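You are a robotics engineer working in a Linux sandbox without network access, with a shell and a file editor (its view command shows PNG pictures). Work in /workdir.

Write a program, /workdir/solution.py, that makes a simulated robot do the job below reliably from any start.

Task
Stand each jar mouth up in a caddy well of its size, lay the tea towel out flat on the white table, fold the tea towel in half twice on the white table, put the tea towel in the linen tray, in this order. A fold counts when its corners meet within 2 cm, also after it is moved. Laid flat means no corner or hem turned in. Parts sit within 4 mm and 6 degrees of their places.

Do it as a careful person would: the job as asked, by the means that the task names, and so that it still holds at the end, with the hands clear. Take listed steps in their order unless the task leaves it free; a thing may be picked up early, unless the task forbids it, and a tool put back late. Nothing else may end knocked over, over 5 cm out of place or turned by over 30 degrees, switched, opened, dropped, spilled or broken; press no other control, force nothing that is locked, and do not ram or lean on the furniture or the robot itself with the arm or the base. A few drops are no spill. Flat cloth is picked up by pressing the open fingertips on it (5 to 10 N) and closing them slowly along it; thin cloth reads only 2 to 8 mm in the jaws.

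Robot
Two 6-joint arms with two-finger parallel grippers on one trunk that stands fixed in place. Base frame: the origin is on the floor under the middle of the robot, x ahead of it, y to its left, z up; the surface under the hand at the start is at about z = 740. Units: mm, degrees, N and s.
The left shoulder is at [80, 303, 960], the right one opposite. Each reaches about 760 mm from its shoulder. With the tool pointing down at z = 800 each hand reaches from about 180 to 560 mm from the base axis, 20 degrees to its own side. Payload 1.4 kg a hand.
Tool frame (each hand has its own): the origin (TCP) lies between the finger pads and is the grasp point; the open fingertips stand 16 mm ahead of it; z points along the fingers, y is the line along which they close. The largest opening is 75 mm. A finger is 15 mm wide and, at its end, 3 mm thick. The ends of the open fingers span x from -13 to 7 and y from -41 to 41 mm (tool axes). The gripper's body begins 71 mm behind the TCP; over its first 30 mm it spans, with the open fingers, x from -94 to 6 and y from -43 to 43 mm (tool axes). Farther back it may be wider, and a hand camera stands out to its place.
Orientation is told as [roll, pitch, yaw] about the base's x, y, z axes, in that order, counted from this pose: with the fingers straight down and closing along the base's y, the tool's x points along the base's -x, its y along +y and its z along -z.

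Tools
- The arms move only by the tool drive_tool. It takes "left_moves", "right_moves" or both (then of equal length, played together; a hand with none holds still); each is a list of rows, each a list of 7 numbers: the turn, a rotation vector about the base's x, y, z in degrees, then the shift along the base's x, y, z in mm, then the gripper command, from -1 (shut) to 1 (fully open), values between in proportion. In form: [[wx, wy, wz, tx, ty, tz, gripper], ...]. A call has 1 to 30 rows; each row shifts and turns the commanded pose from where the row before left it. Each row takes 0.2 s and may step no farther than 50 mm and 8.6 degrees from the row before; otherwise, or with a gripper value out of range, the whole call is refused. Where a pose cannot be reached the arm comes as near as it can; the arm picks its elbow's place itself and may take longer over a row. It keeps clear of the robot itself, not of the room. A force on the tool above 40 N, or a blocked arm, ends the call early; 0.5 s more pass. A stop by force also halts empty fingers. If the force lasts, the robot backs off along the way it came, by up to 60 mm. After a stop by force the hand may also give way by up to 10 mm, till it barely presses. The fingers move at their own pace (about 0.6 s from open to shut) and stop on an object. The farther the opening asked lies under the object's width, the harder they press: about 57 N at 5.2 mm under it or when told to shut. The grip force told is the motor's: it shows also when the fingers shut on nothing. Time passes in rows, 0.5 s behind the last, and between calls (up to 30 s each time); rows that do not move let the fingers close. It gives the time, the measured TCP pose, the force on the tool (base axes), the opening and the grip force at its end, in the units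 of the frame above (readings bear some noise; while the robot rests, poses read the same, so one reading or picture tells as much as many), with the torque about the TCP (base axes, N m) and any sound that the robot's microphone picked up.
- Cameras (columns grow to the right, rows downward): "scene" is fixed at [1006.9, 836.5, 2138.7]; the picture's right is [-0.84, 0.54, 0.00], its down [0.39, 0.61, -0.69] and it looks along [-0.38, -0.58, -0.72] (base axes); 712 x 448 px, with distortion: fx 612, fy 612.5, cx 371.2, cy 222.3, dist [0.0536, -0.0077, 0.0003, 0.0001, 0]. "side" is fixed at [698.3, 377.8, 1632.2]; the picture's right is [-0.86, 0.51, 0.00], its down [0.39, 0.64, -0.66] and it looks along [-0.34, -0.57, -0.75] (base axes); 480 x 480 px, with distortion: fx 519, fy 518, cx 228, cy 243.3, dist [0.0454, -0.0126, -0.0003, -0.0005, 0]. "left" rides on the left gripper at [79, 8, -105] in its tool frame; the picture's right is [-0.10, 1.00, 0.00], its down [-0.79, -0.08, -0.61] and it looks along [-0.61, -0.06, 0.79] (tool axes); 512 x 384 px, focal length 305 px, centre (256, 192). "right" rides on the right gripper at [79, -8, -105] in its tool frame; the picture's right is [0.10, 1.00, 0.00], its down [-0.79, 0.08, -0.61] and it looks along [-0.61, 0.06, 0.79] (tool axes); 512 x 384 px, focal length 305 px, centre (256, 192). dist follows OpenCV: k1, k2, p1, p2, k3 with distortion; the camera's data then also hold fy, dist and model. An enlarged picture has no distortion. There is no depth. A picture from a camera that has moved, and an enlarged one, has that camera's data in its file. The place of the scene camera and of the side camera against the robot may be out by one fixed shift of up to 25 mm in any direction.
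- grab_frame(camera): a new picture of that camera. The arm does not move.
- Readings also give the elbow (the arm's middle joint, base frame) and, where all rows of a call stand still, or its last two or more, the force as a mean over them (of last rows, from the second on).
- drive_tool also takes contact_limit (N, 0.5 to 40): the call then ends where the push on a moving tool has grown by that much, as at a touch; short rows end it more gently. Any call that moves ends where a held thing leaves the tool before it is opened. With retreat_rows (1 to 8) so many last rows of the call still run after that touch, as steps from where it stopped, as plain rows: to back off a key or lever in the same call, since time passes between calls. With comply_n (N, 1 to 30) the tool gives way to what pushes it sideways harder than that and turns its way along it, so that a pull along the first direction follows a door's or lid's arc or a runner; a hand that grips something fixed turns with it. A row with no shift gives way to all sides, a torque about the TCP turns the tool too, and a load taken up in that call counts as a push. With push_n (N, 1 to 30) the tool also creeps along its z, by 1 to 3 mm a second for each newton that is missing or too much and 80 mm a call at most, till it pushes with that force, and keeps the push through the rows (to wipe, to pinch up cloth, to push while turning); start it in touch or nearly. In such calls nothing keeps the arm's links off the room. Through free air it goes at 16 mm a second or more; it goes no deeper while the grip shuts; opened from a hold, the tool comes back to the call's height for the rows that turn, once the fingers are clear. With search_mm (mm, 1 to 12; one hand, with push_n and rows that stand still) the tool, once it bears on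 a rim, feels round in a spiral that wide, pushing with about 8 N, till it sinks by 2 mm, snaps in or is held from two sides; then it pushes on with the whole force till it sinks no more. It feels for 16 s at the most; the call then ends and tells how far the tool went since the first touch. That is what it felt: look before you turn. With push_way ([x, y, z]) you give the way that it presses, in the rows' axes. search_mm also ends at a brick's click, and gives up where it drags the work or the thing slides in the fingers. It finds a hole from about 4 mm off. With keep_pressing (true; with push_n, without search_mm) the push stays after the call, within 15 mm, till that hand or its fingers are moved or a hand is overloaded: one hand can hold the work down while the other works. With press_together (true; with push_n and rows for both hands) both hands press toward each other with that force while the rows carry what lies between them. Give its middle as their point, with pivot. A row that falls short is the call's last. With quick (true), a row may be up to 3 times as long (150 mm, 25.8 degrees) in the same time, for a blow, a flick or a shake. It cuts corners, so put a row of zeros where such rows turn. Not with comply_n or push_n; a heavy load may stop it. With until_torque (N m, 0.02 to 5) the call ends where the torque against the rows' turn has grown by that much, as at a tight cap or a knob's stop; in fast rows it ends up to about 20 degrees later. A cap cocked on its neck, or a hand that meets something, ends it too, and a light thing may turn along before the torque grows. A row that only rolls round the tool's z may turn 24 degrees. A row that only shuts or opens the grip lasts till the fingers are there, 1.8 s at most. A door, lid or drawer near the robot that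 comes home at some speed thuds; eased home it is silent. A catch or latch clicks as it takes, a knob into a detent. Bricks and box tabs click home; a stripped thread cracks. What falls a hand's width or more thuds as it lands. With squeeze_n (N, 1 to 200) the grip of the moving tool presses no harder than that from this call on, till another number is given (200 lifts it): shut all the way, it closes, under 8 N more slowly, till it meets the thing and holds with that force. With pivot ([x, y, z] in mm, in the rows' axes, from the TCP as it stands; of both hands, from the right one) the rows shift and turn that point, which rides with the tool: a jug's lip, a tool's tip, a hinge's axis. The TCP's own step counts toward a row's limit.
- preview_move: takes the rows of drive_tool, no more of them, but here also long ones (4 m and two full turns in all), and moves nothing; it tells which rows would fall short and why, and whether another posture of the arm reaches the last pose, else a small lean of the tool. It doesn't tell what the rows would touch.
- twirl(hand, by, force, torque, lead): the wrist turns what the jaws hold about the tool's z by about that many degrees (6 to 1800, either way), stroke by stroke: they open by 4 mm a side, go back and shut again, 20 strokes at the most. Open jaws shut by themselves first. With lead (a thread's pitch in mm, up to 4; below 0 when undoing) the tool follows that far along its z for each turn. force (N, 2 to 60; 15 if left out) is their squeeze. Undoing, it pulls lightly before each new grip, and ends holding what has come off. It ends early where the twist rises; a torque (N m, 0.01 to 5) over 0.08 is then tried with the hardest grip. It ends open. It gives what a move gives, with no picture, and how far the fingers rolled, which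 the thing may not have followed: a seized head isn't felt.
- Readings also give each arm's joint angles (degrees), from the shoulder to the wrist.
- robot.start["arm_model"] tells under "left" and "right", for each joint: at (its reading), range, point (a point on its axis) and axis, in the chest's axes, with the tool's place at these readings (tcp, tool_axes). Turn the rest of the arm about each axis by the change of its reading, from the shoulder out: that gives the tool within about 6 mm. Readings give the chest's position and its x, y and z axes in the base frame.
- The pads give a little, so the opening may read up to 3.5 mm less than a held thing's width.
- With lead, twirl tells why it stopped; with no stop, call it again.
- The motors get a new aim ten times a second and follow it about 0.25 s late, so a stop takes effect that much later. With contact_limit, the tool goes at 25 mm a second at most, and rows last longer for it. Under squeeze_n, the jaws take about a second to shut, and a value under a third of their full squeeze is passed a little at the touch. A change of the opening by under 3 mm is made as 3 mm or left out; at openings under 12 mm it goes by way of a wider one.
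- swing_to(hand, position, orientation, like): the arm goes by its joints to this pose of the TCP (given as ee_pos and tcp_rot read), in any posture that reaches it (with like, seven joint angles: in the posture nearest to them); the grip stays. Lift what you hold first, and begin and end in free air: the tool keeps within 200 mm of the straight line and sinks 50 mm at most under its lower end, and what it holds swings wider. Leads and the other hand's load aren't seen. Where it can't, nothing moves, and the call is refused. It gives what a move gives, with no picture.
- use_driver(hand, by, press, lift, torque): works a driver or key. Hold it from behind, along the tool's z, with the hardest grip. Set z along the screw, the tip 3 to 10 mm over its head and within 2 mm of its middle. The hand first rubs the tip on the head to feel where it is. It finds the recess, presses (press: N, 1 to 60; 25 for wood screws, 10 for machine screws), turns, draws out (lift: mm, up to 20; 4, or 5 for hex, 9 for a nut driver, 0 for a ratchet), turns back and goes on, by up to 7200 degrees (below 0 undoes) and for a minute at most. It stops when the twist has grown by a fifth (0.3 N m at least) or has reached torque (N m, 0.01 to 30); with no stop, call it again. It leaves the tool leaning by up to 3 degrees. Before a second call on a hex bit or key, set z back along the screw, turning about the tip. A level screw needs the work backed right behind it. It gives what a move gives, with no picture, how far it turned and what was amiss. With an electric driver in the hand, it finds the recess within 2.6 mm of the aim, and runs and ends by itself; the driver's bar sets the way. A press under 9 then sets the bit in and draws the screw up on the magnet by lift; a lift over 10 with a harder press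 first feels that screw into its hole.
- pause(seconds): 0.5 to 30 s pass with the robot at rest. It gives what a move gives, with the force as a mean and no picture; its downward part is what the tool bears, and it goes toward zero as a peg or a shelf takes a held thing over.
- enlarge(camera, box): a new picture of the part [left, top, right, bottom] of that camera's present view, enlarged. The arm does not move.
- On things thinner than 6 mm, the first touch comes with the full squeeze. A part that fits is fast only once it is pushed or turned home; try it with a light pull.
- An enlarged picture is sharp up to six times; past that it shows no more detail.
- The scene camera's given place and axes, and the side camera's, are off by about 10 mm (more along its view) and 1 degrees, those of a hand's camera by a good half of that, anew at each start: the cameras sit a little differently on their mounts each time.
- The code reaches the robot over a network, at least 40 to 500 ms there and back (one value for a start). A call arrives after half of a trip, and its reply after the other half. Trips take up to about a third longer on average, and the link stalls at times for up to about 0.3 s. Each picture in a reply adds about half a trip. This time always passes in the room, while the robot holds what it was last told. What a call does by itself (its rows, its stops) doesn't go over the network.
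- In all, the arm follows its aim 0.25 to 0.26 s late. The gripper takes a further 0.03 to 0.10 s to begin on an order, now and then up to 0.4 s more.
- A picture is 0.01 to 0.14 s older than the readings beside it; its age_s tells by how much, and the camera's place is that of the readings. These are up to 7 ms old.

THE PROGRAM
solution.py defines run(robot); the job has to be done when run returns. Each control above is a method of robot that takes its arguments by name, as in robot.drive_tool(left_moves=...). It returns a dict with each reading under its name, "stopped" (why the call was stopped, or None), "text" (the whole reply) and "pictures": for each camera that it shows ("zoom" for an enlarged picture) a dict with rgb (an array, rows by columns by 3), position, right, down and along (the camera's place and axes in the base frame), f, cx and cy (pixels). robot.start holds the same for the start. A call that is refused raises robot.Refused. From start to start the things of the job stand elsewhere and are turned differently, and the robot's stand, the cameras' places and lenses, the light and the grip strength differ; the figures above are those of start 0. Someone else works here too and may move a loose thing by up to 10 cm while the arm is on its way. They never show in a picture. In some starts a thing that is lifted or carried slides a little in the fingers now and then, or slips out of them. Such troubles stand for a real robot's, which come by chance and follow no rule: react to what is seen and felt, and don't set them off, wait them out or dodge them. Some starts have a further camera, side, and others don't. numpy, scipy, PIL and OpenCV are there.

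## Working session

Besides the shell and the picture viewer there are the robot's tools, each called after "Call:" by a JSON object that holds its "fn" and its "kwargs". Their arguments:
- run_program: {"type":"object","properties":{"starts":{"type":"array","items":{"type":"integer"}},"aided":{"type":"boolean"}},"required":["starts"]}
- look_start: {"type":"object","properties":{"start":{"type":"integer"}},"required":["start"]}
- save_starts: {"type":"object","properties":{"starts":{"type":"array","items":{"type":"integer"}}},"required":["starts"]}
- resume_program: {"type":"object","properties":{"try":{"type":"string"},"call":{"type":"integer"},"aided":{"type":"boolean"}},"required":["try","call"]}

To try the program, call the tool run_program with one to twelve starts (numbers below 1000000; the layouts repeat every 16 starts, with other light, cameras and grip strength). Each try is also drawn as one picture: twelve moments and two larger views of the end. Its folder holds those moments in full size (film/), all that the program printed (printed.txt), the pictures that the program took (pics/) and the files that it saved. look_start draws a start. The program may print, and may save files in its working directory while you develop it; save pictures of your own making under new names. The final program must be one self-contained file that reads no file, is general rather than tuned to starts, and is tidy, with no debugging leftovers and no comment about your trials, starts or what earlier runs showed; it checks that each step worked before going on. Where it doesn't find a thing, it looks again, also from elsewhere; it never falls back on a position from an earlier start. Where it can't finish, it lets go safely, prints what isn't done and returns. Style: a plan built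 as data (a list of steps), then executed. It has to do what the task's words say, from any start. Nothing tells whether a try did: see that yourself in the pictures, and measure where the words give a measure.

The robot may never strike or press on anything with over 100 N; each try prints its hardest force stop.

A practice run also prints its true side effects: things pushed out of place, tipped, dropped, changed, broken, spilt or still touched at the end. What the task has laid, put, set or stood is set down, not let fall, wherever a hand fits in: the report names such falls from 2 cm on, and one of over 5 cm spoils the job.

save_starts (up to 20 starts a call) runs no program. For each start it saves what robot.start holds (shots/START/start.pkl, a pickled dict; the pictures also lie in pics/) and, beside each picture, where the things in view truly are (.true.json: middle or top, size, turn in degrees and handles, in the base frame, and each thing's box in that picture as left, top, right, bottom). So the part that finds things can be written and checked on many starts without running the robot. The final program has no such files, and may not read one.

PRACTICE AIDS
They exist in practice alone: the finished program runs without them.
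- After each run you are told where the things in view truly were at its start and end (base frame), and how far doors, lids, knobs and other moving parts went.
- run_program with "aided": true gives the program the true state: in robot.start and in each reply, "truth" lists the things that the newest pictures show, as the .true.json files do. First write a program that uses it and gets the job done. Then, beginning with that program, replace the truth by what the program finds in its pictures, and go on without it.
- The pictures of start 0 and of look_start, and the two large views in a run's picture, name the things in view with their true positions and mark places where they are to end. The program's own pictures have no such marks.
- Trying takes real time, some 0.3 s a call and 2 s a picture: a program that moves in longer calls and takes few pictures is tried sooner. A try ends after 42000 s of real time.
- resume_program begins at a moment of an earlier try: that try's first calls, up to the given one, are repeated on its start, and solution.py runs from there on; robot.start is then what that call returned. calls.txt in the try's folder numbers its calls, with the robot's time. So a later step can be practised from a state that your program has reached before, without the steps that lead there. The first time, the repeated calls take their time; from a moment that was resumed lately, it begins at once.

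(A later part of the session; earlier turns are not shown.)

```bash
cd /workdir && cat dev/harness.py dev/jr.py dev/tw.py dev/x_r2.py dev/x_r1.py dev/x_towel.py build.py; ls -la view/a.png
```

```text
import sys,os,time,pickle,traceback,resource
np.set_printoptions(precision=2,suppress=True,linewidth=200)
class Spy:
    def __init__(s,robot):
        s.robot=robot; s.start=robot.start; s.Refused=robot.Refused; s.t0=time.time(); s.n=0; s.time=0; s.truth=robot.start.get('truth'); s.known={t['name']:t for t in s.truth or []}
        s.f=open('log.pk','wb'); s.note('start',{},robot.start)
    def note(s,name,k,r):
        r=dict(r); r['pictures']={c:dict(p,rgb=cv2.imencode('.png',p['rgb'],[cv2.IMWRITE_PNG_COMPRESSION,1])[1]) for c,p in r.get('pictures',{}).items()}
        pickle.dump((name,k,r),s.f); s.f.flush()
    def __getattr__(s,name):
        def call(**k):
            r=getattr(s.robot,name)(**k); s.n+=1; s.time=r.get('time',s.time); s.truth=r.get('truth') or s.truth; s.last=r; s.known.update({t['name']:t for t in s.truth or []})
            s.note(name,k,r); return r
        return call
    def thing(s,n): return [t for t in s.truth or [] if n in t['name']]
def say(*a):
    print('[%d %.0fs r%.0f c%.0f]'%(SPY.n,SPY.time,time.time()-SPY.t0,time.process_time()),*a,flush=True)
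def startno(): return int(os.getcwd().split('start')[-1].split('_')[0])
def trace(name,show=lambda r,*a,**k:r,owner=None):
    f=getattr(owner,name) if owner else globals()[name]
    def g(*a,**k):
        try: r=f(*a,**k)
        except Trouble as e: say(name,'TROUBLE',e); raise
        t=show(r,*a,**k)
        if t is not ...: say(name,t)
        return r
    if owner: setattr(owner,name,g)
    else: globals()[name]=g
real_run=globals().get('run')
def run(robot):
    global SPY
    SPY=Spy(robot); sys.stdout=open('out.txt','w')
    try: experiment(SPY)
    except Exception: print(traceback.format_exc())
    say('END maxrss',resource.getrusage(resource.RUSAGE_SELF).ru_maxrss//1024)
def dump(obj,name):
    import types
    m=types.ModuleType('sol'); sys.modules['sol']=m
    for k,v in list(globals().items()):
        if isinstance(v,type) and v.__module__ in('<run_path>','__main__','sol'): v.__module__='sol'; setattr(m,k,v)
    pickle.dump(obj,open(name,'wb'))
def save(st,name):
    r=st.rig.robot; st.rig.robot=None; t=st.__dict__.pop('last_towel',None); dump((st,SPY.known),name+'.pk'); st.rig.robot=r; st.last_towel=t; say('SAVED',name,'after call',SPY.n)
def truth_map(st,robot):
    tt=[t for t in robot.known.values() if t['name']=='white table'][0]; T=Landmark.table([*tt['top'][:2],tt['yaw']*DEG])
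    return lambda p: st.room.table.to_room(T.to_own(np.array(p,float)))
def jar_truth(robot,st,m):
    f=truth_map(st,robot); js=robot.thing('washed'); c=robot.known['jar caddy']
    if not js: return None
    t=min(js,key=lambda t:norm(f(t['centre'])-m.arm.pose[0])); C=Landmark.caddy([*c['centre'][:2],(c['yaw']+90)*DEG])
    return ((C.to_own(np.array(t['centre']))-[WELL_PLACES[m.plan.well or 0],0,m.kind.height/2+774])@C.axes.T).round(),t['tilt'],c['centre'][:2],c['yaw']
def trace_jars(robot,st):
    trace('measure_jar',lambda r,v,k,f,*a:((r[0]-f).round(1),round(float(r[2]),2)) if norm(r[0]-f)>4 or r[2]<.36 else ...)
    trace('measure_caddy',lambda r,*a:(r[0][:3].round(1),round(float(r[1]),2)))
    trace('next_transfer',lambda t,p:(t.jar.kind.name,t.jar.foot,t.well,t.arm.name,np.array([t.lean,t.pick_yaw,t.place_yaw])/DEG,round(t.merit,1)),JarPlanner)
    for n in('enter','seat'): trace(n,lambda r,m,*a:(r,(m.foot-m.mouth).round(),jar_truth(robot,st,m)),JarMove)
    trace('run',lambda r,m:jar_truth(robot,st,m),JarMove)
    trace('check_grip',lambda r,m:'SLID' if r else ...,JarMove)
    trace('look_for_jars',lambda r,st:[(j.kind.name,j.foot.round(),j.well) for j in st.room.jars])
    trace('resync',lambda r,*a:'',Rig)
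def towel_truth(st,robot):
    t=robot.known['tea towel']; f=truth_map(st,robot)
    return np.array([f(c) for c in t['own_corners']])
def draw_towel(st,tw,name,true=None,haul=None):
    g=Grid(tw.middle,280,1.25); im=np.dstack([g.merge(tw.views,CLOTH_Z,lambda c:c[...,k]) for k in (2,1,0)])
    im=np.ascontiguousarray(np.clip(im*1.1,0,255).astype(np.uint8)); P=lambda p:tuple(g.to_cells(p).round().astype(int).tolist())
    for p in tw.outline: cv2.circle(im,P(p),0,(0,255,255),1)
    for a,b,al in tw.hems():
        cv2.line(im,P(a),P(b),(0,200,0) if al>.4 else (0,0,255),1); cv2.putText(im,'%.0f %.2f'%(norm(b-a),al),P((a+b)/2-left_of(unit(b-a))*25-[40,0,0]),0,.45,(0,0,0),1)
    if true is not None:
        for k,c in enumerate(true): cv2.circle(im,P(c),3,(255,0,255),-1); cv2.putText(im,'%d:%.0f'%(k,c[2]-740),P(c),0,.45,(255,0,255),1)
    if haul:
        for p in haul.pulls: u=p.arm.pose[1][:,1]*PINCH_OPENING/2; cv2.line(im,P(p.spot-u),P(p.spot+u),(0,100,255),3); cv2.line(im,P(p.track[0]),P(p.track[-1]),(0,100,255),1)
    cv2.imwrite(name,im)
def show_haul(h):
    return 'c%.1f gap%.0f '%(h.cost,min(h.mutual_gap,999))+' '.join('%s %s>%s'%(p.arm.name[0],p.track[0,:2].astype(int),p.track[-1,:2].astype(int)) for p in h.pulls)
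def trace_towel(robot,st):
    def seen(tw,*a,**k):
        c=towel_truth(st,robot); tw.tag='t%03d'%robot.n; draw_towel(st,tw,tw.tag+'.png',c); q=tw.corners(); st.last_towel=tw
        return tw.tag,'area %.2f seen %.2f'%(tw.area/TOWEL_AREA,tw.share_seen),'sides',norm(np.roll(q,-1,0)-q).round(),'true',norm(np.roll(c,-1,0)-c).round(),(c[:,2]-740).round(),'err',norm(q[:,None,:2]-c[:,:2]).min(0).round(),robot.known['tea towel'].get('lies_open')
    trace('see_towel',seen)
    def pinched(r,h):
        for a in h.paths: st.look(st.cameras[a.name])
        draw_towel(st,st.last_towel,st.last_towel.tag+'h.png',towel_truth(st,robot),h)
        return show_haul(h),[(p.arm.width,(p.arm.tip-p.track[0]).round()) for p in h.pulls]
    trace('pinch',pinched,Haul)
    def carried(r,h):
        for a in h.paths: st.look(st.cameras[a.name])
        return [(p.arm.width,(p.arm.tip-p.track[-1]).round()) for p in h.pulls]
    trace('carry',carried,Haul)
def restore(robot,path):
    import types
    m=types.ModuleType('sol'); sys.modules['sol']=m; m.__dict__.update({k:v for k,v in globals().items() if isinstance(v,type)})
    st,known=pickle.load(open(path,'rb')); st.rig.robot=robot; robot.known={**known,**robot.known}; return st
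def experiment(robot):
    st=restore(robot,'/workdir/runs/010_start9/t292.pk'); rig=st.rig; ims=[]
    for n,(ang,O,ca,cb) in enumerate([(45,50,18,18),(0,50,30,10),(45,50,10,10),(0,50,18,10),(90,50,12,18),(45,60,30,30),(0,60,40,12),(45,40,14,14)]):
        c=at_height(towel_truth(st,robot),TABLE_Z); G={}; out={}
        for arm,k,j in((st.arms[0],2,3),(st.arms[1],3,2)):
            al=unit(c[j]-c[k]); inw=left_of(al)*arm.side; p=c[k]+ca*al+cb*inw; u=al*np.cos(ang*DEG)+inw*np.sin(ang*DEG); r=bearing(p-arm.base)
            yaw=r+wrap(bearing(u)+np.pi/2-r,np.pi); ls=np.arange(-40,41,5)*DEG
            ok=(arm.slack(arm.reach_tip(p+40*UP,attitude(yaw,ls)))>0)&(st.room.clearance(arm,arm.reach_tip(p,attitude(yaw,ls)),O)>5)
            T=attitude(yaw,ls[(abs(ls)+9*~ok).argmin()]); G[arm]=(p,T,-unit(inw+.2*al)); arm.opening=O
        at=lambda z,d=0:{a:a.reach_tip(p+z*UP+d*o,T) for a,(p,T,o) in G.items()}; go=lambda z,d=0,sp=.4,**k:rig.follow({a:[q] for a,q in at(z,d).items()},sp,**k)
        for a,q in at(40).items(): st.travel(a,q)
        go(12); rig.settle(at(12),2.5,tries=2); go(-3,sp=.15,press=2,rest=2); f=[a.force[2] for a in G]; e=[(a.tip-G[a][0]).round() for a in G]
        shots=lambda:[st.look(st.cameras[a.name]).rgb[20:260,116:396,::-1] for a in G]
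        row=shots(); w=None
        try:
            for a in G: a.opening=0
            rig.send({a:[a.aim] for a in G}); w=[(a.width,a.grip_force) for a in G]; go(35,6)
        except Trouble as t: say(t)
        row+=shots(); w2=[a.width for a in G]
        try: go(10,16)
        except Trouble as t: say(t)
        rig.set_jaws({a:O for a in G}); go(45,25); row+=shots(); c=towel_truth(st,robot)
        say('TRIAL',(ang,O,ca,cb),'F',f,e,'w',w,w2,'after',c[2:,2].round()-740,norm(c[2]-c[3]).round()); ims.append(np.hstack(row)); cv2.imwrite('trials.png',np.vstack(ims))
def experiment(robot):
    global PINCH_OPENING,PINCH_FORCE
    st=restore(robot,'/workdir/runs/010_start9/t292.pk'); trace_towel(robot,st); PINCH_OPENING=40
    tw=see_towel(st)
    for k in range(3):
        a,b,al=tw.hems()[0]
        try: best_haul(st,hem_spreads(st,tw,a,b),2).run(); break
        except Trouble: say([x.width for x in st.arms]); st.let_go(); tw=see_towel(st)
    tw=see_towel(st); save(st,'flat')
    q=tw.corners(); arm=st.arms[0]; rig=st.rig; st.park(st.arms[1]); rng=np.random.default_rng(1)
    k=np.argmax(((q+np.roll(q,-1,0))/2)[:,1]); along=unit(q[(k+1)%4]-q[k]); inw=left_of(along)
    n=0
    for inset,slant,O,F,slow in [(i,s,O,F,sl) for O,F,sl in((34,6,1),(34,2,1),(49,4,0),(24,4,1)) for i,s in((8+O/2,90),(O/2-6,90),(14,0),(70,0),(70,0))]:
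        n+=1; p=q[k]+along*(25+(n*67)%250)+inw*(inset+rng.uniform(-8,8)*(inset>50))
        yaw=bearing(p-arm.base)+wrap(bearing(along)+slant*DEG+np.pi/2-bearing(p-arm.base),np.pi); ls=np.arange(-40,41,5)*DEG
        J=arm.reach_tip(p+30*UP,attitude(yaw,ls)); ok=(arm.slack(J)>0)&(st.clearance(arm,arm.reach_tip(p,attitude(yaw,ls)),O)>5)
        if not ok.any(): say('skip',inset,slant); continue
        T=attitude(yaw,ls[ok][abs(ls[ok]).argmin()]); G=lambda z:arm.reach_tip(p+z*UP,T)
        arm.opening=O; st.travel(arm,G(30)); rig.follow({arm:[G(12)]},.4); rig.settle({arm:G(12)},3,tries=2); rig.follow({arm:[G(-3)]},.15,F,rest=2); f=arm.force[2]
        rig.set_jaws({arm:0},squeeze_n=100 if slow else 200); w=arm.width; rig.follow({arm:[G(22)]},.4); st.look(st.cameras['left'])
        say('TRIAL',n,'inset',inset,'slant',slant,'O',O,'F',F,f,'slow',slow,'w',w,arm.width,arm.grip_force)
        rig.set_jaws({arm:O},squeeze_n=200); rig.follow({arm:[G(45)]},.6)
    tw=see_towel(st)
def towel_part(robot,st):
    trace_towel(robot,st); held=np.zeros((0,3)); tw=see_towel(st)
    for k in range(5):
        if lies_flat(tw): say('FLAT'); break
        try:
            h=next_spread(st,tw,held); h.run(); held=np.array([at_height(p.track[-1],TABLE_Z) for p in h.pulls])
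        except Trouble as e: say('TROUBLE',e); st.let_go(); held=np.zeros((0,3))
        tw=see_towel(st); save(st,tw.tag)
    else: return
    h=best_haul(st,folds(st,tw.corners(),range(4),2)) or best_haul(st,folds(st,tw.corners(),range(4),1)); h.run()
    tw=see_towel(st,tw.points[::60]); save(st,tw.tag); q=tw.corners(); s=norm(np.roll(q,-1,0)-q)
    h=best_haul(st,folds(st,q,np.argsort(s)[:2],1)); h.run()
    tw=see_towel(st,tw.points[::60]); save(st,tw.tag)
def experiment(robot):
    st=Station(robot); trace('run',lambda r,m:jar_truth(robot,st,m),JarMove); trace('resync',lambda r,*a:'',Rig)
    survey(st); save(st,'survey'); stand_jars(st); save(st,'jars')
    towel_part(robot,st)
import glob,sys
s=''.join(open(f).read() for f in sorted(glob.glob('/workdir/src/*.py'))).rstrip()+'\n'
open('/workdir/dev/sol.py','w').write(s)
if len(sys.argv)>1:
    s+='\n\n'+''.join(open('/workdir/dev/'+f+'.py').read() for f in ('harness','jr','tw'))+open('/workdir/dev/'+sys.argv[1]).read()
open('/workdir/solution.py','w').write(s)
compile(s,'solution.py','exec'); print(len(s.split('\n')),'lines')
-rw-r--r-- 1 agent agent 2741712 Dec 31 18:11 view/a.png
```

View /workdir/view/a.png

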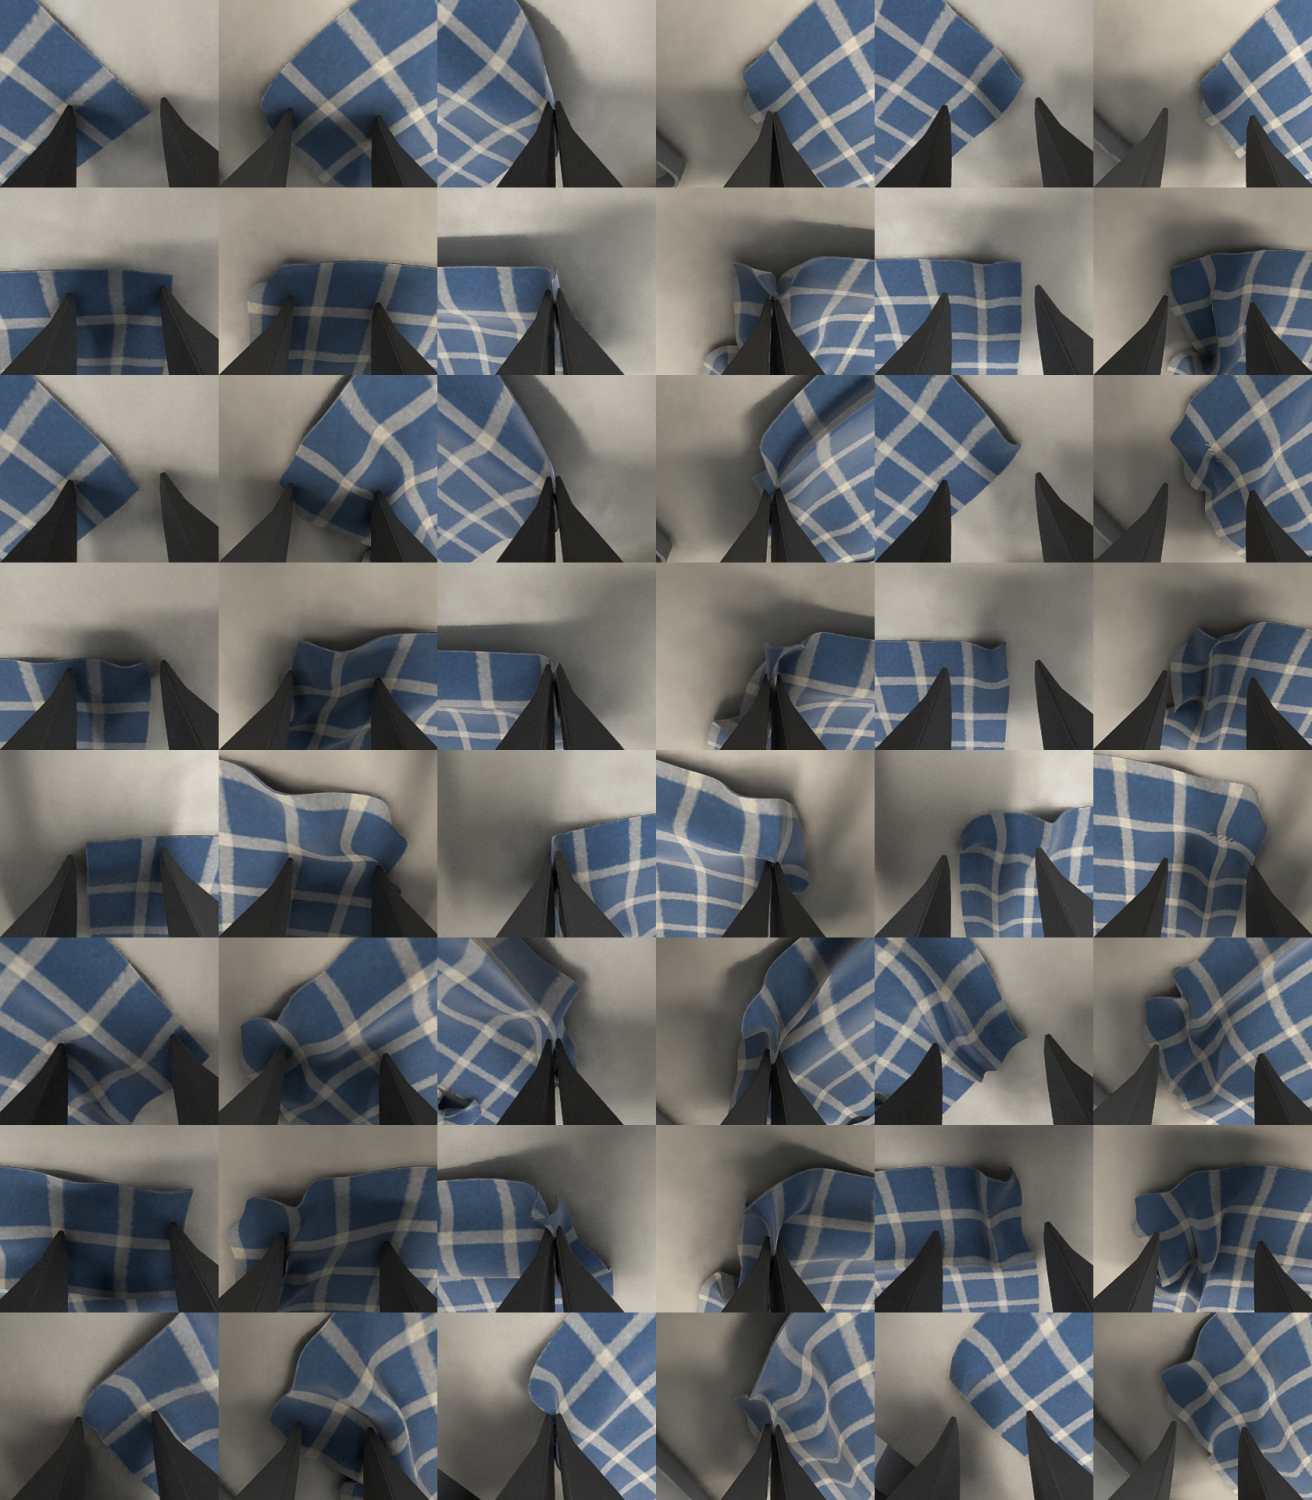

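```bash
cd /workdir && cat runs/013_start9/out.txt; cat src/60_jar_plan.py src/62_jar_move.py
```

```text
[17 598s r180 c1] TRIAL (45, 50, 18, 18) F [np.float64(8.0), np.float64(6.6)] [array([-8.,  1., -1.]), array([ 2.,  1., -0.])] w [(2.0, 52.7), (1.0, 2.0)] [2.0, 0.7] after [1. 1.] 366.0
[34 621s r324 c2] TRIAL (0, 50, 30, 10) F [np.float64(8.8), np.float64(8.1)] [array([-2.,  1., -1.]), array([-1., -0.,  0.])] w [(2.7, 12.8), (2.1, 53.1)] [2.7, 2.1] after [1. 1.] 353.0
[50 643s r420 c2] TRIAL (45, 50, 10, 10) F [np.float64(7.7), np.float64(8.0)] [array([-5.,  1., -0.]), array([-1.,  2.,  0.])] w [(2.0, 52.6), (3.2, 15.3)] [2.0, 3.2] after [1. 1.] 355.0
[66 665s r513 c2] TRIAL (0, 50, 18, 10) F [np.float64(9.8), np.float64(6.8)] [array([-7.,  2.,  0.]), array([-5., -2.,  0.])] w [(3.0, 10.7), (3.6, 8.9)] [2.9, 3.4] after [1. 1.] 343.0
[82 690s r634 c3] TRIAL (90, 50, 12, 18) F [np.float64(9.6), np.float64(8.5)] [array([-3.,  4., -1.]), array([-4., -1.,  1.])] w [(2.6, 43.0), (2.3, 10.5)] [2.3, 2.2] after [1. 1.] 339.0
[98 717s r795 c3] TRIAL (45, 60, 30, 30) F [np.float64(11.5), np.float64(8.3)] [array([-5.,  0.,  0.]), array([-2., -2.,  0.])] w [(2.9, 6.1), (3.0, 14.4)] [2.0, 3.0] after [1. 1.] 343.0
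[115 740s r954 c4] TRIAL (0, 60, 40, 12) F [np.float64(9.0), np.float64(11.7)] [array([-4.,  2.,  0.]), array([-3., -1.,  1.])] w [(2.9, 9.7), (2.5, 52.9)] [2.7, 2.5] after [1. 1.] 330.0
[132 765s r1109 c4] TRIAL (45, 40, 14, 14) F [np.float64(12.4), np.float64(12.9)] [array([-6.,  5.,  0.]), array([-4., -1.,  1.])] w [(3.0, 14.8), (3.0, 11.9)] [2.9, 2.5] after [1. 1.] 345.0
[132 765s r1110 c5] END maxrss 122
# ------------------------------------------------------------------------------- planning the jars

GRIP_LEANS, GRIP_YAWS = np.arange(-35, 71, 5) * DEG, np.arange(-104, 105, 8) * DEG
JAR_HOVER, WELL_FLOOR = 65.0, TABLE_Z + 10


@dataclass
class Transfer:
    """How a jar gets to a well or, with no well, to a better place on the table."""
    jar: Jar
    well: int
    goal: np.ndarray
    arm: Arm
    lean: float
    pick_yaw: float
    place_yaw: float
    merit: float


def jar_opening(kind, spare):
    return min(2 * (kind.radius + spare), FULL_OPENING)


def jar_grip(arm, kind, foot, yaw, lean):
    """Joint angles that hold an upright jar by the top of its body, clear of the caddy's top."""
    tip_height = max(kind.shoulder - 26, CADDY_TOP - WELL_FLOOR + 7)
    height = tip_height + FINGERTIP[2] * np.cos(lean) + 3 * abs(np.sin(lean))
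    return arm.inverse(foot + height[..., None] * UP, attitude(yaw, lean))


def well_foot(caddy, well):
    return caddy.to_room(np.array([WELL_PLACES[well], 0, WELL_FLOOR]))


def fits(jar, well):
    return 0 < WELL_RADII[well] - jar.kind.radius < 4


class JarPlanner:
    """Chooses the order, wells, arms and grips that keep farthest from everything else."""

    def __init__(self, station):
        self.arms, self.room = station.arms, station.room
        self.grips, self.gaps = cache(self.grips), cache(self.gaps)

    def grips(self, arm, kind, foot):
        """For every lean and yaw at a place: the yaws, the arm's balls and its fixed margin."""
        yaws = bearing(np.array(foot) - arm.base) + GRIP_YAWS
        low, high = (jar_grip(arm, kind, foot + rise * UP, yaws, GRIP_LEANS[:, None]) for rise in (0, JAR_HOVER))
        opening, in_well = jar_opening(kind, 10), self.room.caddy.outside(foot) < 0
        margin = np.minimum(self.room.clearance(arm, low, opening, self.room.jars, lift=28 * in_well),
                            self.room.clearance(arm, high, opening, self.room.jars))
        slack = np.minimum(arm.slack(low), arm.slack(high)) / DEG
        return yaws, arm.balls(low, opening), np.minimum(margin - 5, np.where(slack > 0, 8 + 3 * slack, -50))

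    def gaps(self, arm, kind, foot, other_kind, other_foot):
        centres, radii = self.grips(arm, kind, foot)[1]
        return (Jar(other_kind, np.array(other_foot)).distance(centres) - radii).min(axis=-1)

    def merits(self, arm, kind, foot, others):
        margin = np.min([self.grips(arm, kind, foot)[2]]
                        + [self.gaps(arm, kind, foot, *other) for other in others], axis=0)
        return np.minimum(margin, 12 + margin / 5).clip(max=17) - 2 * GRIP_YAWS ** 2

    def transfer(self, feet, jar, well=None, goal=None):
        goal = goal or tuple(well_foot(self.room.caddy, well))
        others, options = [(other.kind, foot) for other, foot in feet.items() if other is not jar], []
        for arm in self.arms:
            pick, place = (self.merits(arm, jar.kind, foot, others) for foot in (feet[jar], goal))
            merit = np.minimum(pick.max(axis=1), place.max(axis=1)) - 4 * abs(GRIP_LEANS - 20 * DEG)
            lean = merit.argmax()
            options.append(Transfer(jar, well, np.array(goal), arm, GRIP_LEANS[lean],
                                    self.grips(arm, jar.kind, feet[jar])[0][pick[lean].argmax()],
                                    self.grips(arm, jar.kind, goal)[0][place[lean].argmax()], merit[lean]))
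        return max(options, key=lambda option: option.merit)

    def best_order(self, feet, jars, wells):
        """The best series of transfers and its cost, which is high where a margin is thin."""
        best = (np.inf if jars else 0.0, [])
        for jar, well in itertools.product(jars, wells):
            if fits(jar, well):
                first = self.transfer(feet, jar, well)
                cost, rest = self.best_order({**feet, jar: tuple(first.goal)}, [j for j in jars if j is not jar],
                                             [w for w in wells if w != well])
                cost += np.exp(-max(first.merit, -8) / 4) * (1 + 0.01 * len(jars))
                best = min(best, (cost, [first] + rest), key=lambda option: option[0])
        return best

    def way_round(self, feet, jar, wells):
        """A transfer to the free spot of the table from which a jar best gets to a well."""
        spots = at_height(self.room.table.middle, TABLE_Z) + square_steps(480, 80)
        spots = spots[(self.room.table.outside(spots) < -70) & (self.room.free_space(spots, [jar]) > 65)
                      & (self.room.from_towel(spots) > 50) & (norm(spots - self.room.caddy.middle) < 450)]

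        def merit(first):
            moved = {**feet, jar: tuple(first.goal)}
            return min(first.merit, max(self.transfer(moved, jar, well).merit for well in wells if fits(jar, well)))

        return max((self.transfer(feet, jar, goal=tuple(spot)) for spot in spots), key=merit, default=None)

    def next_transfer(self):
        jars = self.room.jars
        feet = {jar: tuple(jar.foot) for jar in jars}
        wells = [well for well in range(len(WELL_PLACES)) if all(jar.well != well for jar in jars)]
        order = self.best_order(feet, [jar for jar in jars if jar.well is None], wells)[1]
        if not order:
            raise Trouble("the jars do not match the free wells")
        worst = min(order, key=lambda transfer: transfer.merit)
        if worst.merit < 3:
            detour = self.way_round(feet, worst.jar, wells)
            if detour and detour.merit > max(worst.merit, -3) and norm(detour.goal - worst.jar.foot) > 30:
                return detour
        if order[0].merit < -3:
            raise Trouble(f"no grip on a {order[0].jar.kind.name} jar keeps clear")
        return order[0]


# --------------------------------------------------------------------------------- moving the jars

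CARRY_Z = CADDY_TOP + 14
ENTRY_TILT = 13 * DEG


def straight(arm, start, goal):
    """A joint path along which the tool goes straight from one posture to another."""
    (here, axes), (there, goal_axes) = arm.forward(start), arm.forward(goal)
    shares = np.linspace(0, 1, int(norm(there - here) / 10) + 3)[:, None]
    return arm.inverse(here + shares * (there - here), from_rotvec(shares * to_rotvec(goal_axes @ axes.T)) @ axes)


class JarMove:
    """Takes one jar from the table to its well."""

    def __init__(self, station, transfer):
        self.station, self.rig, self.room = station, station.rig, station.room
        self.plan, self.arm, self.jar, self.kind = transfer, transfer.arm, transfer.jar, transfer.jar.kind
        self.camera = station.cameras[self.arm.name]
        self.foot_in_tool = self.axes_in_tool = None

    @property
    def foot(self):
        position, tool = self.arm.pose
        return position + tool @ self.foot_in_tool

    @property
    def is_held(self):
        return abs(self.arm.width - 2 * self.kind.radius + 1.5) < 4

    @property
    def mouth(self):
        return at_height(well_foot(self.room.caddy, self.plan.well), CADDY_TOP)

    def holding(self, foot, yaw, tilt=np.zeros(3)):
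        """Joint angles that bring the held jar's foot to a place, its top leaning along `tilt`."""
        tool = attitude(yaw, self.plan.lean)
        tool = from_rotvec(np.cross(tool @ self.axes_in_tool[:, 2], unit(UP + tilt))) @ tool
        return self.arm.inverse(foot - tool @ self.foot_in_tool, tool)

    def gaps(self, joints):
        """Distance from the arm and the held jar to all but the caddy and the tray."""
        position, tool = self.arm.forward(joints)
        beads = self.foot_in_tool + np.outer([0.1, 0.5, 0.8], self.kind.height * self.axes_in_tool[:, 2])
        beads = position[..., None, :] + beads @ np.swapaxes(tool, -1, -2)
        low = (self.jar, self.room.caddy, self.room.tray)
        return np.minimum(self.station.clearance(self.arm, joints, self.arm.width, low),
                          self.room.free_space(beads, low).min(axis=-1) - self.kind.radius)

    def move(self, goal, speed=0.3, within=None, rest=1):
        self.rig.follow({self.arm: straight(self.arm, self.arm.joints, goal)}, speed, rest=rest)
        if within:
            self.rig.settle({self.arm: goal}, within, FINGERTIP if self.foot_in_tool is None else self.foot_in_tool)

    def sight_jar(self, foot, axes, spreads):
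        lowest = CADDY_TOP * (self.room.caddy.outside(foot) < 0)
        foot, axes, clarity = measure_jar(self.station.look(self.camera), self.kind, foot, axes, spreads, lowest)
        if clarity < 0.27:
            raise Trouble(f"a {self.kind.name} jar is not where it should be")
        return foot, axes

    def sight_in_hand(self, foot, axes, shift, turn):
        if not self.is_held:
            raise Trouble(f"the fingers do not hold the {self.kind.name} jar")
        foot, axes = self.sight_jar(foot, axes, [shift, 1, shift, 0.3 * DEG, turn, 0])
        position, tool = self.arm.pose
        return (foot - position) @ tool, tool.T @ axes

    def pick(self):
        arm, foot, axes = self.arm, self.jar.foot, turn_about(2, self.plan.pick_yaw)

        def grip(rise):
            return jar_grip(arm, self.kind, foot + rise * UP, self.plan.pick_yaw, self.plan.lean)

        self.station.park(self.rig.other(arm))
        arm.opening = jar_opening(self.kind, 10)
        self.station.travel(arm, grip(JAR_HOVER), rest=2)
        foot, _ = self.sight_jar(foot, axes, [5, 5, 2.5, 0, 0, 0])
        self.move(grip(48), within=3)
        self.move(grip(0), within=2.5)
        foot, _ = self.sight_jar(foot, axes, [3, 3, 2, 0, 0, 0])
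        self.rig.settle({arm: grip(0)}, 2)
        self.rig.set_jaws({arm: 2 * self.kind.radius - 14})
        foot += axes[:, 1] * ((arm.pose[0] - foot) @ axes[:, 1]) / 2
        self.foot_in_tool, self.axes_in_tool = self.sight_in_hand(foot, axes, 1.5, 0.3 * DEG)

    def check_grip(self):
        """Notes it if the jar has slid in the fingers; tells whether it has."""
        foot, axes = self.sight_in_hand(self.foot, self.arm.pose[1] @ self.axes_in_tool, 3, 4 * DEG)
        slid = norm(foot - self.foot_in_tool) > 2.5
        if slid:
            self.foot_in_tool, self.axes_in_tool = foot, axes
        return slid

    def carry(self, goal, yaw):
        """Takes the jar to above a place, round the other jars and over them only if it must."""
        arm, random = self.arm, self.station.random
        present_yaw = arm.joints[0] + wrap(bearing(np.cross(arm.pose[1][:, 1], UP)) - arm.joints[0])
        direct = np.linspace([*self.foot[:2], present_yaw], [*goal[:2], yaw], 4)
        ways = [direct + np.pad(random.normal(0, spread, (2, 3)) * [1, 1, 0.004], ((1, 1), (0, 0)))
                for spread in np.linspace(0, 130, 150)]
        for z, way in itertools.product((CARRY_Z, CARRY_Z + 45, CARRY_Z + 85), ways):
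            way = resample(way, np.arange(4), np.linspace(0, 3, 46))
            feet = at_height(way, z)
            path = self.holding(feet, way[:, 2])
            gaps = self.gaps(path)
            needed = np.minimum(gaps[0] + 0.1 * norm(feet - feet[0]), gaps[-1] + 0.1 * norm(feet - feet[-1]))
            if (arm.slack(path) > -2 * DEG).all() and (gaps > np.minimum(needed - 2, 14)).all():
                self.move(path[0], within=4)
                self.rig.follow({arm: path}, speed=0.45, rest=2)
                return
        raise Trouble(f"there is no clear way for the {self.kind.name} jar")

    def lookout(self):
        """The place near its well at which the held jar lets the camera see most of the caddy."""
        feet = at_height(self.mouth, CARRY_Z) + square_steps(100, 20)
        joints = self.holding(feet, np.full(len(feet), self.plan.place_yaw))
        eyes, axes = self.arm.camera(joints)
        points, normals, _ = self.room.caddy.edges
        shown = self.camera.clear_of_fingers(points, (eyes, axes)) & ~behind_jar(eyes, points, self.kind, feet)
        for jar in self.room.jars:
            shown &= ~behind_jar(eyes, points, jar.kind, jar.foot) | (jar is self.jar)
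        evidence = np.linalg.eigvalsh(np.einsum("fp,pi,pj->fij", shown, normals[:, :2], normals[:, :2]))[:, 0]
        usable = (self.gaps(joints) > 15) & (self.arm.slack(joints) > 0)
        return feet[(np.minimum(evidence, 16) * usable - 0.05 * norm(feet - self.mouth)).argmax()]

    def find_well(self):
        """Where the mouth of the well lies for this arm; follows the caddy if it has moved."""
        room = self.room
        for _ in range(3):
            self.carry(self.lookout(), self.plan.place_yaw)
            self.check_grip()
            view, mouth = self.station.look(self.camera), self.mouth
            jars = [Jar(self.kind, self.foot) if jar is self.jar else jar for jar in room.jars]
            change, clarity = measure_caddy(view, room.caddy, jars, mouth, [7, 7, 2, 0.25 * DEG, 0.25 * DEG, 2 * DEG])
            if clarity > 0.42:
                middle = mouth + change[:3] + turn_about(2, change[5]) @ (room.caddy.middle - mouth)
                room.move_caddy([*middle[:2], room.caddy.place[2] + change[5]])
                return mouth + change[:3]
            locate_caddy(self.station, [self.rig.other(self.arm)], [view])
            self.station.park(self.rig.other(self.arm))
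        raise Trouble("the well is not in sight")

    def twist_to(self, start, goal, tilts, turns):
        """Slides the jar while twisting it to and fro, which undoes the friction at the well's rim."""
        shares = np.linspace(0, 1, 8 * turns + 1)[1:]
        yaws = self.plan.place_yaw + 5 * DEG * np.sin(2 * np.pi * turns * shares)
        feet, tilts = (first + np.outer(shares, last - first) for first, last in ((start, goal), tilts))
        self.rig.follow({self.arm: self.holding(feet, yaws, tilts)}, speed=0.45)

    def enter(self, mouth):
        """Dips the low edge of the tilted jar into the well, slides it to the wall and rights it."""
        ways, yaw = heading(self.plan.place_yaw + np.arange(8) * np.pi / 4), self.plan.place_yaw
        joints = np.array([self.holding(mouth + step * ways - 6 * UP, np.full(8, yaw), ENTRY_TILT * ways)
                           for step in (-7, 3)])
        merit = np.minimum(self.gaps(joints), 12 + 4 * self.arm.slack(joints) / DEG).min(axis=0).clip(max=12)
        way = ways[(merit + 3 * abs(ways @ heading(yaw + np.pi / 2)) + self.station.random.random(8)).argmax()]
        tilt, upright = ENTRY_TILT * way, np.zeros(3)
        self.move(self.holding(mouth - 5.5 * way + 13 * UP, yaw, tilt), 0.5, within=2.5)
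        dipped, at_wall, sunk = (mouth + step * way - depth * UP for step, depth in ((-3, 6), (7, 9), (3, 15)))
        self.move(self.holding(dipped, yaw, tilt), speed=0.15)
        self.twist_to(dipped, at_wall, (tilt, tilt), 1)
        if self.foot[2] > mouth[2] - 6:
            self.twist_to(at_wall, at_wall + 6 * way - 2 * UP, (tilt, tilt), 1)
        self.twist_to(at_wall, sunk, (tilt, upright), 2)
        if -9.5 < self.foot[2] - mouth[2] < -3.5:
            self.twist_to(sunk + 5 * np.cross(way, UP), sunk - 9 * way - 5 * np.cross(way, UP), (upright, upright), 2)
        self.check_grip()
        return self.foot[2] < mouth[2] - 9.5

    def seat(self, mouth):
        """Lowers the jar to the floor of the well that it has entered; tells whether it got there."""
        floor = mouth[2] - CADDY_TOP + WELL_FLOOR
        for depth in (3, 8):
            self.twist_to(self.foot, at_height((self.foot + mouth) / 2, floor - depth), np.zeros((2, 3)), 1)
            if self.foot[2] < floor + 4:
                return True
        return False

    def release(self):
        """Lets go of the jar, lifts the hand and returns where the jar is seen to stand upright."""
        arm, foot = self.arm, self.foot
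        self.rig.follow({arm: [arm.joints]})
        self.foot_in_tool = None
        self.rig.set_jaws({arm: jar_opening(self.kind, 9)})
        position, tool = arm.pose
        self.move(arm.inverse(position + JAR_HOVER * UP, tool), rest=2)
        return self.sight_jar(foot, np.eye(3), [3, 3, 3, 0, 0, 0])[0]

    def set_down(self, foot, yaw):
        self.carry(foot, yaw)
        self.move(self.holding(at_height(foot, TABLE_Z + 6), yaw), within=3)
        self.move(self.holding(at_height(foot, TABLE_Z - 5), yaw), speed=0.15, rest=2)
        self.jar.foot = at_height(self.foot, TABLE_Z)
        self.release()

    def insert(self):
        for _ in range(5):
            mouth = self.find_well()
            self.carry(mouth, self.plan.place_yaw)
            if self.enter(mouth) and self.seat(mouth):
                self.jar.foot = well_foot(self.room.caddy, self.plan.well)
                if abs(self.release()[2] - mouth[2] + CADDY_TOP - WELL_FLOOR) > 10:
                    raise Trouble(f"the {self.kind.name} jar does not stand on its well's floor")
                self.jar.well = self.plan.well
                return
            self.twist_to(self.foot, at_height(self.foot, CARRY_Z), np.zeros((2, 3)), 1)
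        raise Trouble(f"the {self.kind.name} jar does not go into its well")

    def run(self):
        self.pick()
        try:
            if self.plan.well is None:
                self.set_down(self.plan.goal, self.plan.place_yaw)
            else:
                self.insert()
        except Trouble:
            if self.foot_in_tool is not None and self.is_held:
                self.set_down(self.jar.foot, self.plan.pick_yaw)
            elif self.foot_in_tool is not None:
                self.jar.foot = at_height(self.foot, TABLE_Z)
            raise


def stand_jars(station):
    """Puts the jars into their wells one by one, and looks for them anew after any trouble."""
    room, troubles = station.room, []
    for _ in range(16):
        if sum(jar.well is not None for jar in room.jars) == len(WELL_PLACES):
            return
        try:
            JarMove(station, JarPlanner(station).next_transfer()).run()
        except Trouble as trouble:
            troubles.append(trouble)
            if len(troubles) == 7:
                break
            station.let_go()
            look_for_jars(station)
    raise Trouble(f"not all jars are in their wells: {troubles[-1] if troubles else 'they are out of reach'}")
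```

```bash
cd /workdir
cat dev/seq.py dev/lg.py dev/t23.py dev/t27.py dev/fake.py; sed -n 1,60p src/40_find.py; ls runs/010_start9 runs/012_start9
```

```text
import sys,glob,os,cv2,numpy as np
sys.path.insert(0,'/workdir/dev'); from mont import mont
run=sys.argv[1]; cols=int(sys.argv[2]); ims=[]
for s in sys.argv[3:]:
    fs=sorted(glob.glob(f'/workdir/runs/{run}_start{s}/t???.png')); row=[]
    for f in fs:
        h=f[:-4]+'h.png'; im=cv2.imread(h if os.path.exists(h) else f); cv2.putText(im,f's{s} '+f[-8:-4],(4,20),0,.7,(0,0,200),2); row.append(im)
    ims+=row+[np.zeros((449,449,3),np.uint8)]*(-len(row)%cols)
mont(ims,cols,'/workdir/view/a.png',1560//cols)
import pickle,cv2,numpy as np,glob,sys
sys.path.insert(0,'/workdir/dev')
np.set_printoptions(precision=2,suppress=True,linewidth=200)
def load(run,decode=True):
    out=[]
    with open(f'/workdir/runs/{run}/log.pk','rb') as f:
        while True:
            try: n,k,r=pickle.load(f)
            except EOFError: break
            if decode:
                for p in r['pictures'].values(): p['rgb']=cv2.imdecode(p['rgb'],1)
            out.append((n,k,r))
    return out
def state(run):
    import sol
    S=pickle.load(open(f'/workdir/runs/{run}/state.pk','rb'))
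    for vs in S[1:]:
        for v in vs:
            if not hasattr(v,'filled'): v.filled=(v.rgb.max(2)>0).astype(np.uint8) if not v.camera.arm else np.ones(v.rgb.shape[:2],np.uint8)
            v.refresh()
    return S
def to_mine(st,n):
    """rigid map truth->my frame from the caddy"""
    import truth,sol
    c=truth.things(n%16)[0]; T=sol.Landmark.caddy([*c['centre'][:2],np.radians(c['yaw']+90)])
    a=sol.bearing(st.room.caddy.middle)-sol.bearing(T.middle); R=sol.turn_about(2,a); d=st.room.caddy.middle-R@T.middle
    return lambda p:R@np.array(p,float)+d, a
ALL=[0,1,2,3,4,5,6,8,10,11,13,15]
def logviews(run,st):
    """all pictures of a run as Views under st's calibration"""
    import sol
    out={}
    for i,(n,k,r) in enumerate(load(run)):
        if 'left_ee_pos' in r:
            for a in st.arms:
                old=a.read; a.take(r); a.sense=np.where(abs(a.read-old)>0.002,np.sign(a.read-old),a.sense)
        if n in('grab_frame','enlarge'): out[i]=sol.View(st.cameras[k['camera']],list(r['pictures'].values())[0],st.arms); out[i].truth=r.get('truth')
    return out
from lg import *
from sol import *
import types,time
from mont import mont
exec(open('dev/jr.py').read()); exec(open('dev/tw.py').read())
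fs=[]
for s in (0,1,2,3,4,8,9,10,11):
    run=f'009_start{s}'; st,known=pickle.load(open(f'runs/{run}/survey.pk','rb')); V=logviews(run,st); rb=types.SimpleNamespace(known=known)
    c=towel_truth(st,rb) if 'white table' in known else None
    ks=[k for k in V if k<60 and V[k].focal==V[k].camera.focal]
    f=[k for k in ks if not V[k].camera.arm]; h=[k for k in ks if k>max(f)][:4]
    t=time.time(); tw=Towel(st.room,[V[k] for k in f+h]); print(s,f,h,'%.1fs'%(time.time()-t),tw.area/340**2,tw.share_seen); draw_towel(st,tw,f'/tmp/t{s}.png',c); fs.append(f'/tmp/t{s}.png')
mont([cv2.imread(f)[70:-70,70:-70] for f in fs],3,'view/a.png',400)
from lg import *
import sol
from sol import *
exec(open('dev/jr.py').read()); exec(open('dev/tw.py').read()); exec(open('dev/x_r1.py').read())
st,known=pickle.load(open('runs/010_start9/t292.pk','rb')); V=logviews('011_start9',st); tw=Towel(st.room,list(V.values())); a,b,al=tw.hems()[0]; print(a,b,al)
cs=sol.cheapest_sequence
def f(costs,axes,w):
    r=cs(costs,axes,w); print('   ',np.array([c.min() for c in costs]).round(1),'\n',(r[1]/DEG).round().astype(int).T) if f.n<2 else 0; f.n+=1; return r
f.n=0
sol.cheapest_sequence=f
for c,p in hem_spreads(st,tw,a,b)[:5]:
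    h=Haul(st,p); print(round(c,1),show_haul(h),p[0].track[4])
"""Smoke test: a kinematic stand-in robot that draws only the caddy."""
import sys,os,runpy,pickle,numpy as np,cv2
sys.path.insert(0,'/workdir/dev'); import sol,truth,t14
from scipy.spatial.transform import Rotation
class R:
    class Refused(Exception): pass
    def __init__(s,n):
        s.start=pickle.load(open(f'/workdir/shots/{n}/start.pkl','rb')); s.start['truth']=truth.things(n); s.r={k:v for k,v in s.start.items() if k!='pictures'}
        s.arms={h:sol.Arm(h,s.r) for h in('left','right')}; s.pose={h:a.forward(a.read) for h,a in s.arms.items()}
        s.room=t14.fake_station(n).room; s.r['text']=''
        c=s.start['truth'][0]; s.cad=sol.Landmark.caddy([*c['centre'][:2],np.radians(c['yaw']+90)])
    def drive_tool(s,**k):
        for h in s.arms:
            p,R_=s.pose[h]
            for row in k.get(h+'_moves',[]):
                assert np.linalg.norm(row[:3])<=8.6 and np.linalg.norm(row[3:6])<=50,row
                p=p+row[3:6]; R_=sol.from_rotvec(np.radians(row[:3]))@R_; s.r[h+'_width']=(row[6]+1)*37.5; s.r['time']+=.2
            s.r[h+'_width']=max(s.r[h+'_width'],2)
            for j in s.room.jars:
                if abs(s.r[h+'_width']-(2*j.kind.radius-14))<.1: s.r[h+'_width']=2*j.kind.radius-1
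            s.pose[h]=p,R_; s.r[h+'_ee_pos']=p; s.r[h+'_tcp_rot']=Rotation.from_matrix(R_@np.diag([-1,1,-1])).as_euler('xyz',degrees=True)
        return dict(s.r)
    def enlarge(s,camera,box=None):
        P=dict(s.start['pictures'][camera]); H,W=P['rgb'].shape[:2]; P.pop('dist',0)
        if camera in s.arms:
            p,R_=s.pose[camera]; a,b=sol.CAMERA_MOUNT[camera]; P['position']=p+R_@a; P['right'],P['down'],P['along']=(R_@b).T
        if box:
            z=min(W/(box[2]-box[0]),H/(box[3]-box[1])); P['f']*=z; P['cx']=W/2+(P['cx']-(box[0]+box[2])/2)*z; P['cy']=H/2+(P['cy']-(box[1]+box[3])/2)*z
        im=np.full((H,W,3),120,np.uint8)
        def poly(X,c):
            d=(X-P['position'])@np.array([P['right'],P['down'],P['along']]).T
            if d[:,2].min()>10: cv2.fillPoly(im,[((d[:,:2]/d[:,2:]*P['f']+[P['cx']-.5,P['cy']-.5])*16).astype(np.int32)],c,cv2.LINE_AA,4)
        def line(X,c,w):
            d=(X-P['position'])@np.array([P['right'],P['down'],P['along']]).T
            if d[:,2].min()>10: cv2.polylines(im,[((d[:,:2]/d[:,2:]*P['f']+[P['cx']-.5,P['cy']-.5])*16).astype(np.int32)],True,c,max(1,int(w*P['f']/d[:,2].mean())),cv2.LINE_AA,4)
        for u in np.linspace(-465,465,7)[:-1]:
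            for v in np.linspace(-290,290,5)[:-1]: poly(s.room.table.to_room(np.array([[u,v,740],[u+155,v,740],[u+155,v+145,740],[u,v+145,740]])),(210,210,210))
        line(s.room.tray.corners-[0,0,10],(60,60,60),12)
        TW=sol.Landmark([*s.room.table.middle[:2],.1],np.array([170.,170]),741,[]); poly(TW.corners,(80,105,140))
        for u in np.arange(-150,170,48):
            line(TW.to_room(np.array([[u,-170,741],[u,170,741.]])),(200,200,200),6); line(TW.to_room(np.array([[-170,u,741],[170,u,741.]])),(200,200,200),6)
        poly(s.cad.corners,(210,160,90))
        for j in s.room.jars:
            for z,r in j.kind.rings: line(j.foot+sol.at_height(r*sol.heading(np.arange(0,6.28,.2)),z),(90,90,90),.7)
        for X in s.cad.outlines[0].points.reshape(4,-1,3): poly(s.cad.to_room(X),(90,70,40))
        P['rgb']=im; return {'pictures':{('zoom' if box else camera):P},'stopped':None}
    grab_frame=enlarge
    def swing_to(s,**k): return dict(s.r)
    pause=swing_to
os.makedirs('/tmp/fake_start'+sys.argv[1],exist_ok=True); os.chdir('/tmp/fake_start'+sys.argv[1])
G=runpy.run_path('/workdir/solution.py'); G['FRICTION_LAG'][:]=1e-6; G['FRICTION_PER_LOAD'][:]=0; G['SAG_PER_LOAD'][:]=0; G['GEAR_PLAY'][:]=0; g=G['run'].__globals__; mj=g['measure_jar']; g['measure_jar']=lambda v,k,f,a,*sp:(mj(v,k,f,a,*sp) and f,a,.5); mc=g['measure_caddy']; g['measure_caddy']=lambda *a:(mc(*a)[0],.5); G['run'](R(int(sys.argv[1])))
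# ---------------------------------------------------------------------------- finding rigid things

def find_round_holes(view):
    """Middles and radii of dark, wooden, round spots at the height of the caddy's top."""
    picture = blur(view.rgb, 0.8)
    red, warmth = picture[..., 0].copy(), (picture[..., 0] - picture[..., 2]) / (picture[..., 0] + 10)
    ring, holes = heading(np.arange(0, 2 * np.pi, 0.4)), []
    for level in range(40, 235, 10):
        contours, _ = cv2.findContours((red < level).astype(np.uint8), cv2.RETR_LIST, cv2.CHAIN_APPROX_NONE)
        for contour in contours:
            if not 24 <= len(contour) <= 900:
                continue
            outline = view.on_plane(contour[:, 0], CADDY_TOP)[:, :2]
            if not 30 < np.ptp(outline, axis=0).max() < 100:
                continue
            middle, (short, long), angle = cv2.fitEllipse(outline.astype(np.float32))
            if not (30 < short < 85 and long < 1.4 * short):
                continue
            roughness = norm((outline - middle) @ turn_about(2, angle * DEG)[:2, :2] / [short, long]).std() * 2
            middle, radius = at_height(middle, CADDY_TOP), (short + long) / 4
            inner, outer = (view.project(middle + k * radius * ring) for k in (0.6, 1.22))
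            if (roughness < 0.06 and np.median(sample(red, inner, 255)) < level
                    and np.median(sample(warmth, outer, 0)) > 0.2):
                holes.append((roughness, middle, radius))
    kept = []
    for _, middle, radius in sorted(holes, key=lambda hole: hole[0]):
        if all(norm(middle - other) > 25 for other, _ in kept):
            kept.append((middle, radius))
    return kept[:8]


def find_caddy(view):
    """The caddy's place as the view shows it, with the wells it was told by; or None."""
    holes, best = find_round_holes(view), None
    for first, last in itertools.permutations(range(len(holes)), 2):
        for i, j in ((0, 3), (0, 2), (1, 3)):
            step = (holes[last][0] - holes[first][0]) / (WELL_PLACES[j] - WELL_PLACES[i])
            scale, origin = norm(step), holes[first][0] - WELL_PLACES[i] * step
            wells, score = {}, -abs(np.log(scale))
            for well, (x, size) in enumerate(zip(WELL_PLACES, WELL_RADII)):
                for middle, radius in holes:
                    misfit = norm(middle - origin - x * step) / 6 + abs(radius / scale - size) / 5
                    if misfit < 1.3:
                        wells[well], score = middle, score + 2 - misfit
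            if 0.75 < scale < 1.33 and len(wells) >= 3 and (best is None or score > best[0]):
                best = (score, [origin[0], origin[1], bearing(step)], wells)
    return best and best[1:]


def align_to_wells(view, caddy, wells):
    """Shifts a view's pose till the caddy's wells lie where they were seen."""
    pixels = view.project(np.array(list(wells.values())))
    points = caddy.to_room(np.array([[WELL_PLACES[well], 0, CADDY_TOP] for well in wells]))
    solve_pose(view, points.repeat(2, 0), pixels.repeat(2, 0), np.tile(np.eye(2), (len(wells), 1)), 100)


class Grid:
    """A level square of cells, onto which pictures are mapped as if seen from above."""

    def __init__(self, middle, half, cell):
runs/010_start9:
calls.txt
film
film.png
jars.pk
log.pk
out.txt
pics
printed.txt
solution.py
survey.pk
t189.png
t189h.png
t209.pk
t209.png
t209h.png
t228.pk
t228.png
t228h.png
t250.pk
t250.png
t270.pk
t270.png
t270h.png
t292.pk
t292.png

runs/012_start9:
calls.txt
film
film.png
flat.pk
log.pk
out.txt
pics
printed.txt
solution.py
t006.png
t006h.png
t031.png
```

```bash
cd /workdir && ls -d runs/010_*; python3 dev/seq.py 010 4 0 2 3 8 9 11; ls -la view/a.png
```

```text
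runs/010_start0
runs/010_start1
runs/010_start11
runs/010_start12
runs/010_start2
runs/010_start5
runs/010_start6
runs/010_start7
runs/010_start8
runs/010_start9
-rw-r--r-- 1 agent agent 5189242 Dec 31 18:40 view/a.png
```

```bash
cd /workdir && sed -n 60,85p src/40_find.py; python3 - <<'E'
import sys,glob,cv2
sys.path.insert(0,'dev'); from mont import mont
ims=[]
for s in (0,1,2,8,9,11,12):
    f=sorted(glob.glob(f'runs/010_start{s}/t???.png'))
    if f: ims.append(cv2.imread(f[0])[50:-50,50:-50])
for s in (3,4,10):
    i=cv2.imread(f'/tmp/t{s}.png')
    if i is not None: ims.append(i[50:-50,50:-50])
mont(ims,4,'view/a.png',380)
E
```

```text
    def __init__(self, middle, half, cell):
        self.cell, self.origin = cell, np.asarray(middle, float)[:2] - half
        steps = np.arange(0, 2 * half + cell / 2, cell)
        self.points = self.origin + np.stack(np.meshgrid(steps, steps), axis=-1)

    def map(self, view, image, z, outside=0.0):
        return sample(image, view.project(at_height(self.points, z)), outside)

    def shown(self, view, z):
        """Which cells a view shows at height z."""
        return (self.map(view, view.unhidden(), z) > 0.9) & (view.depth(at_height(self.points, z)) > 50)

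    def merge(self, views, z, feature):
        """The mean of a feature of the mapped pictures; steep views count most."""
        total = weight = 0.0
        for view in views:
            scale = self.cell * view.focal / max(view.position[2] - z, 200)
            colours = self.map(view, blur(view.rgb, max(0.6, 0.25 * scale)), z)
            steepness = unit(view.position - at_height(self.points, z))[..., 2]
            share = np.float32(cv2.erode(np.uint8(self.shown(view, z)), disc(2)) * steepness)
            total, weight = total + share * feature(colours), weight + share
        return total / (weight + 0.2)

    def to_room(self, cells):
        return self.origin + self.cell * np.asarray(cells, float)
```

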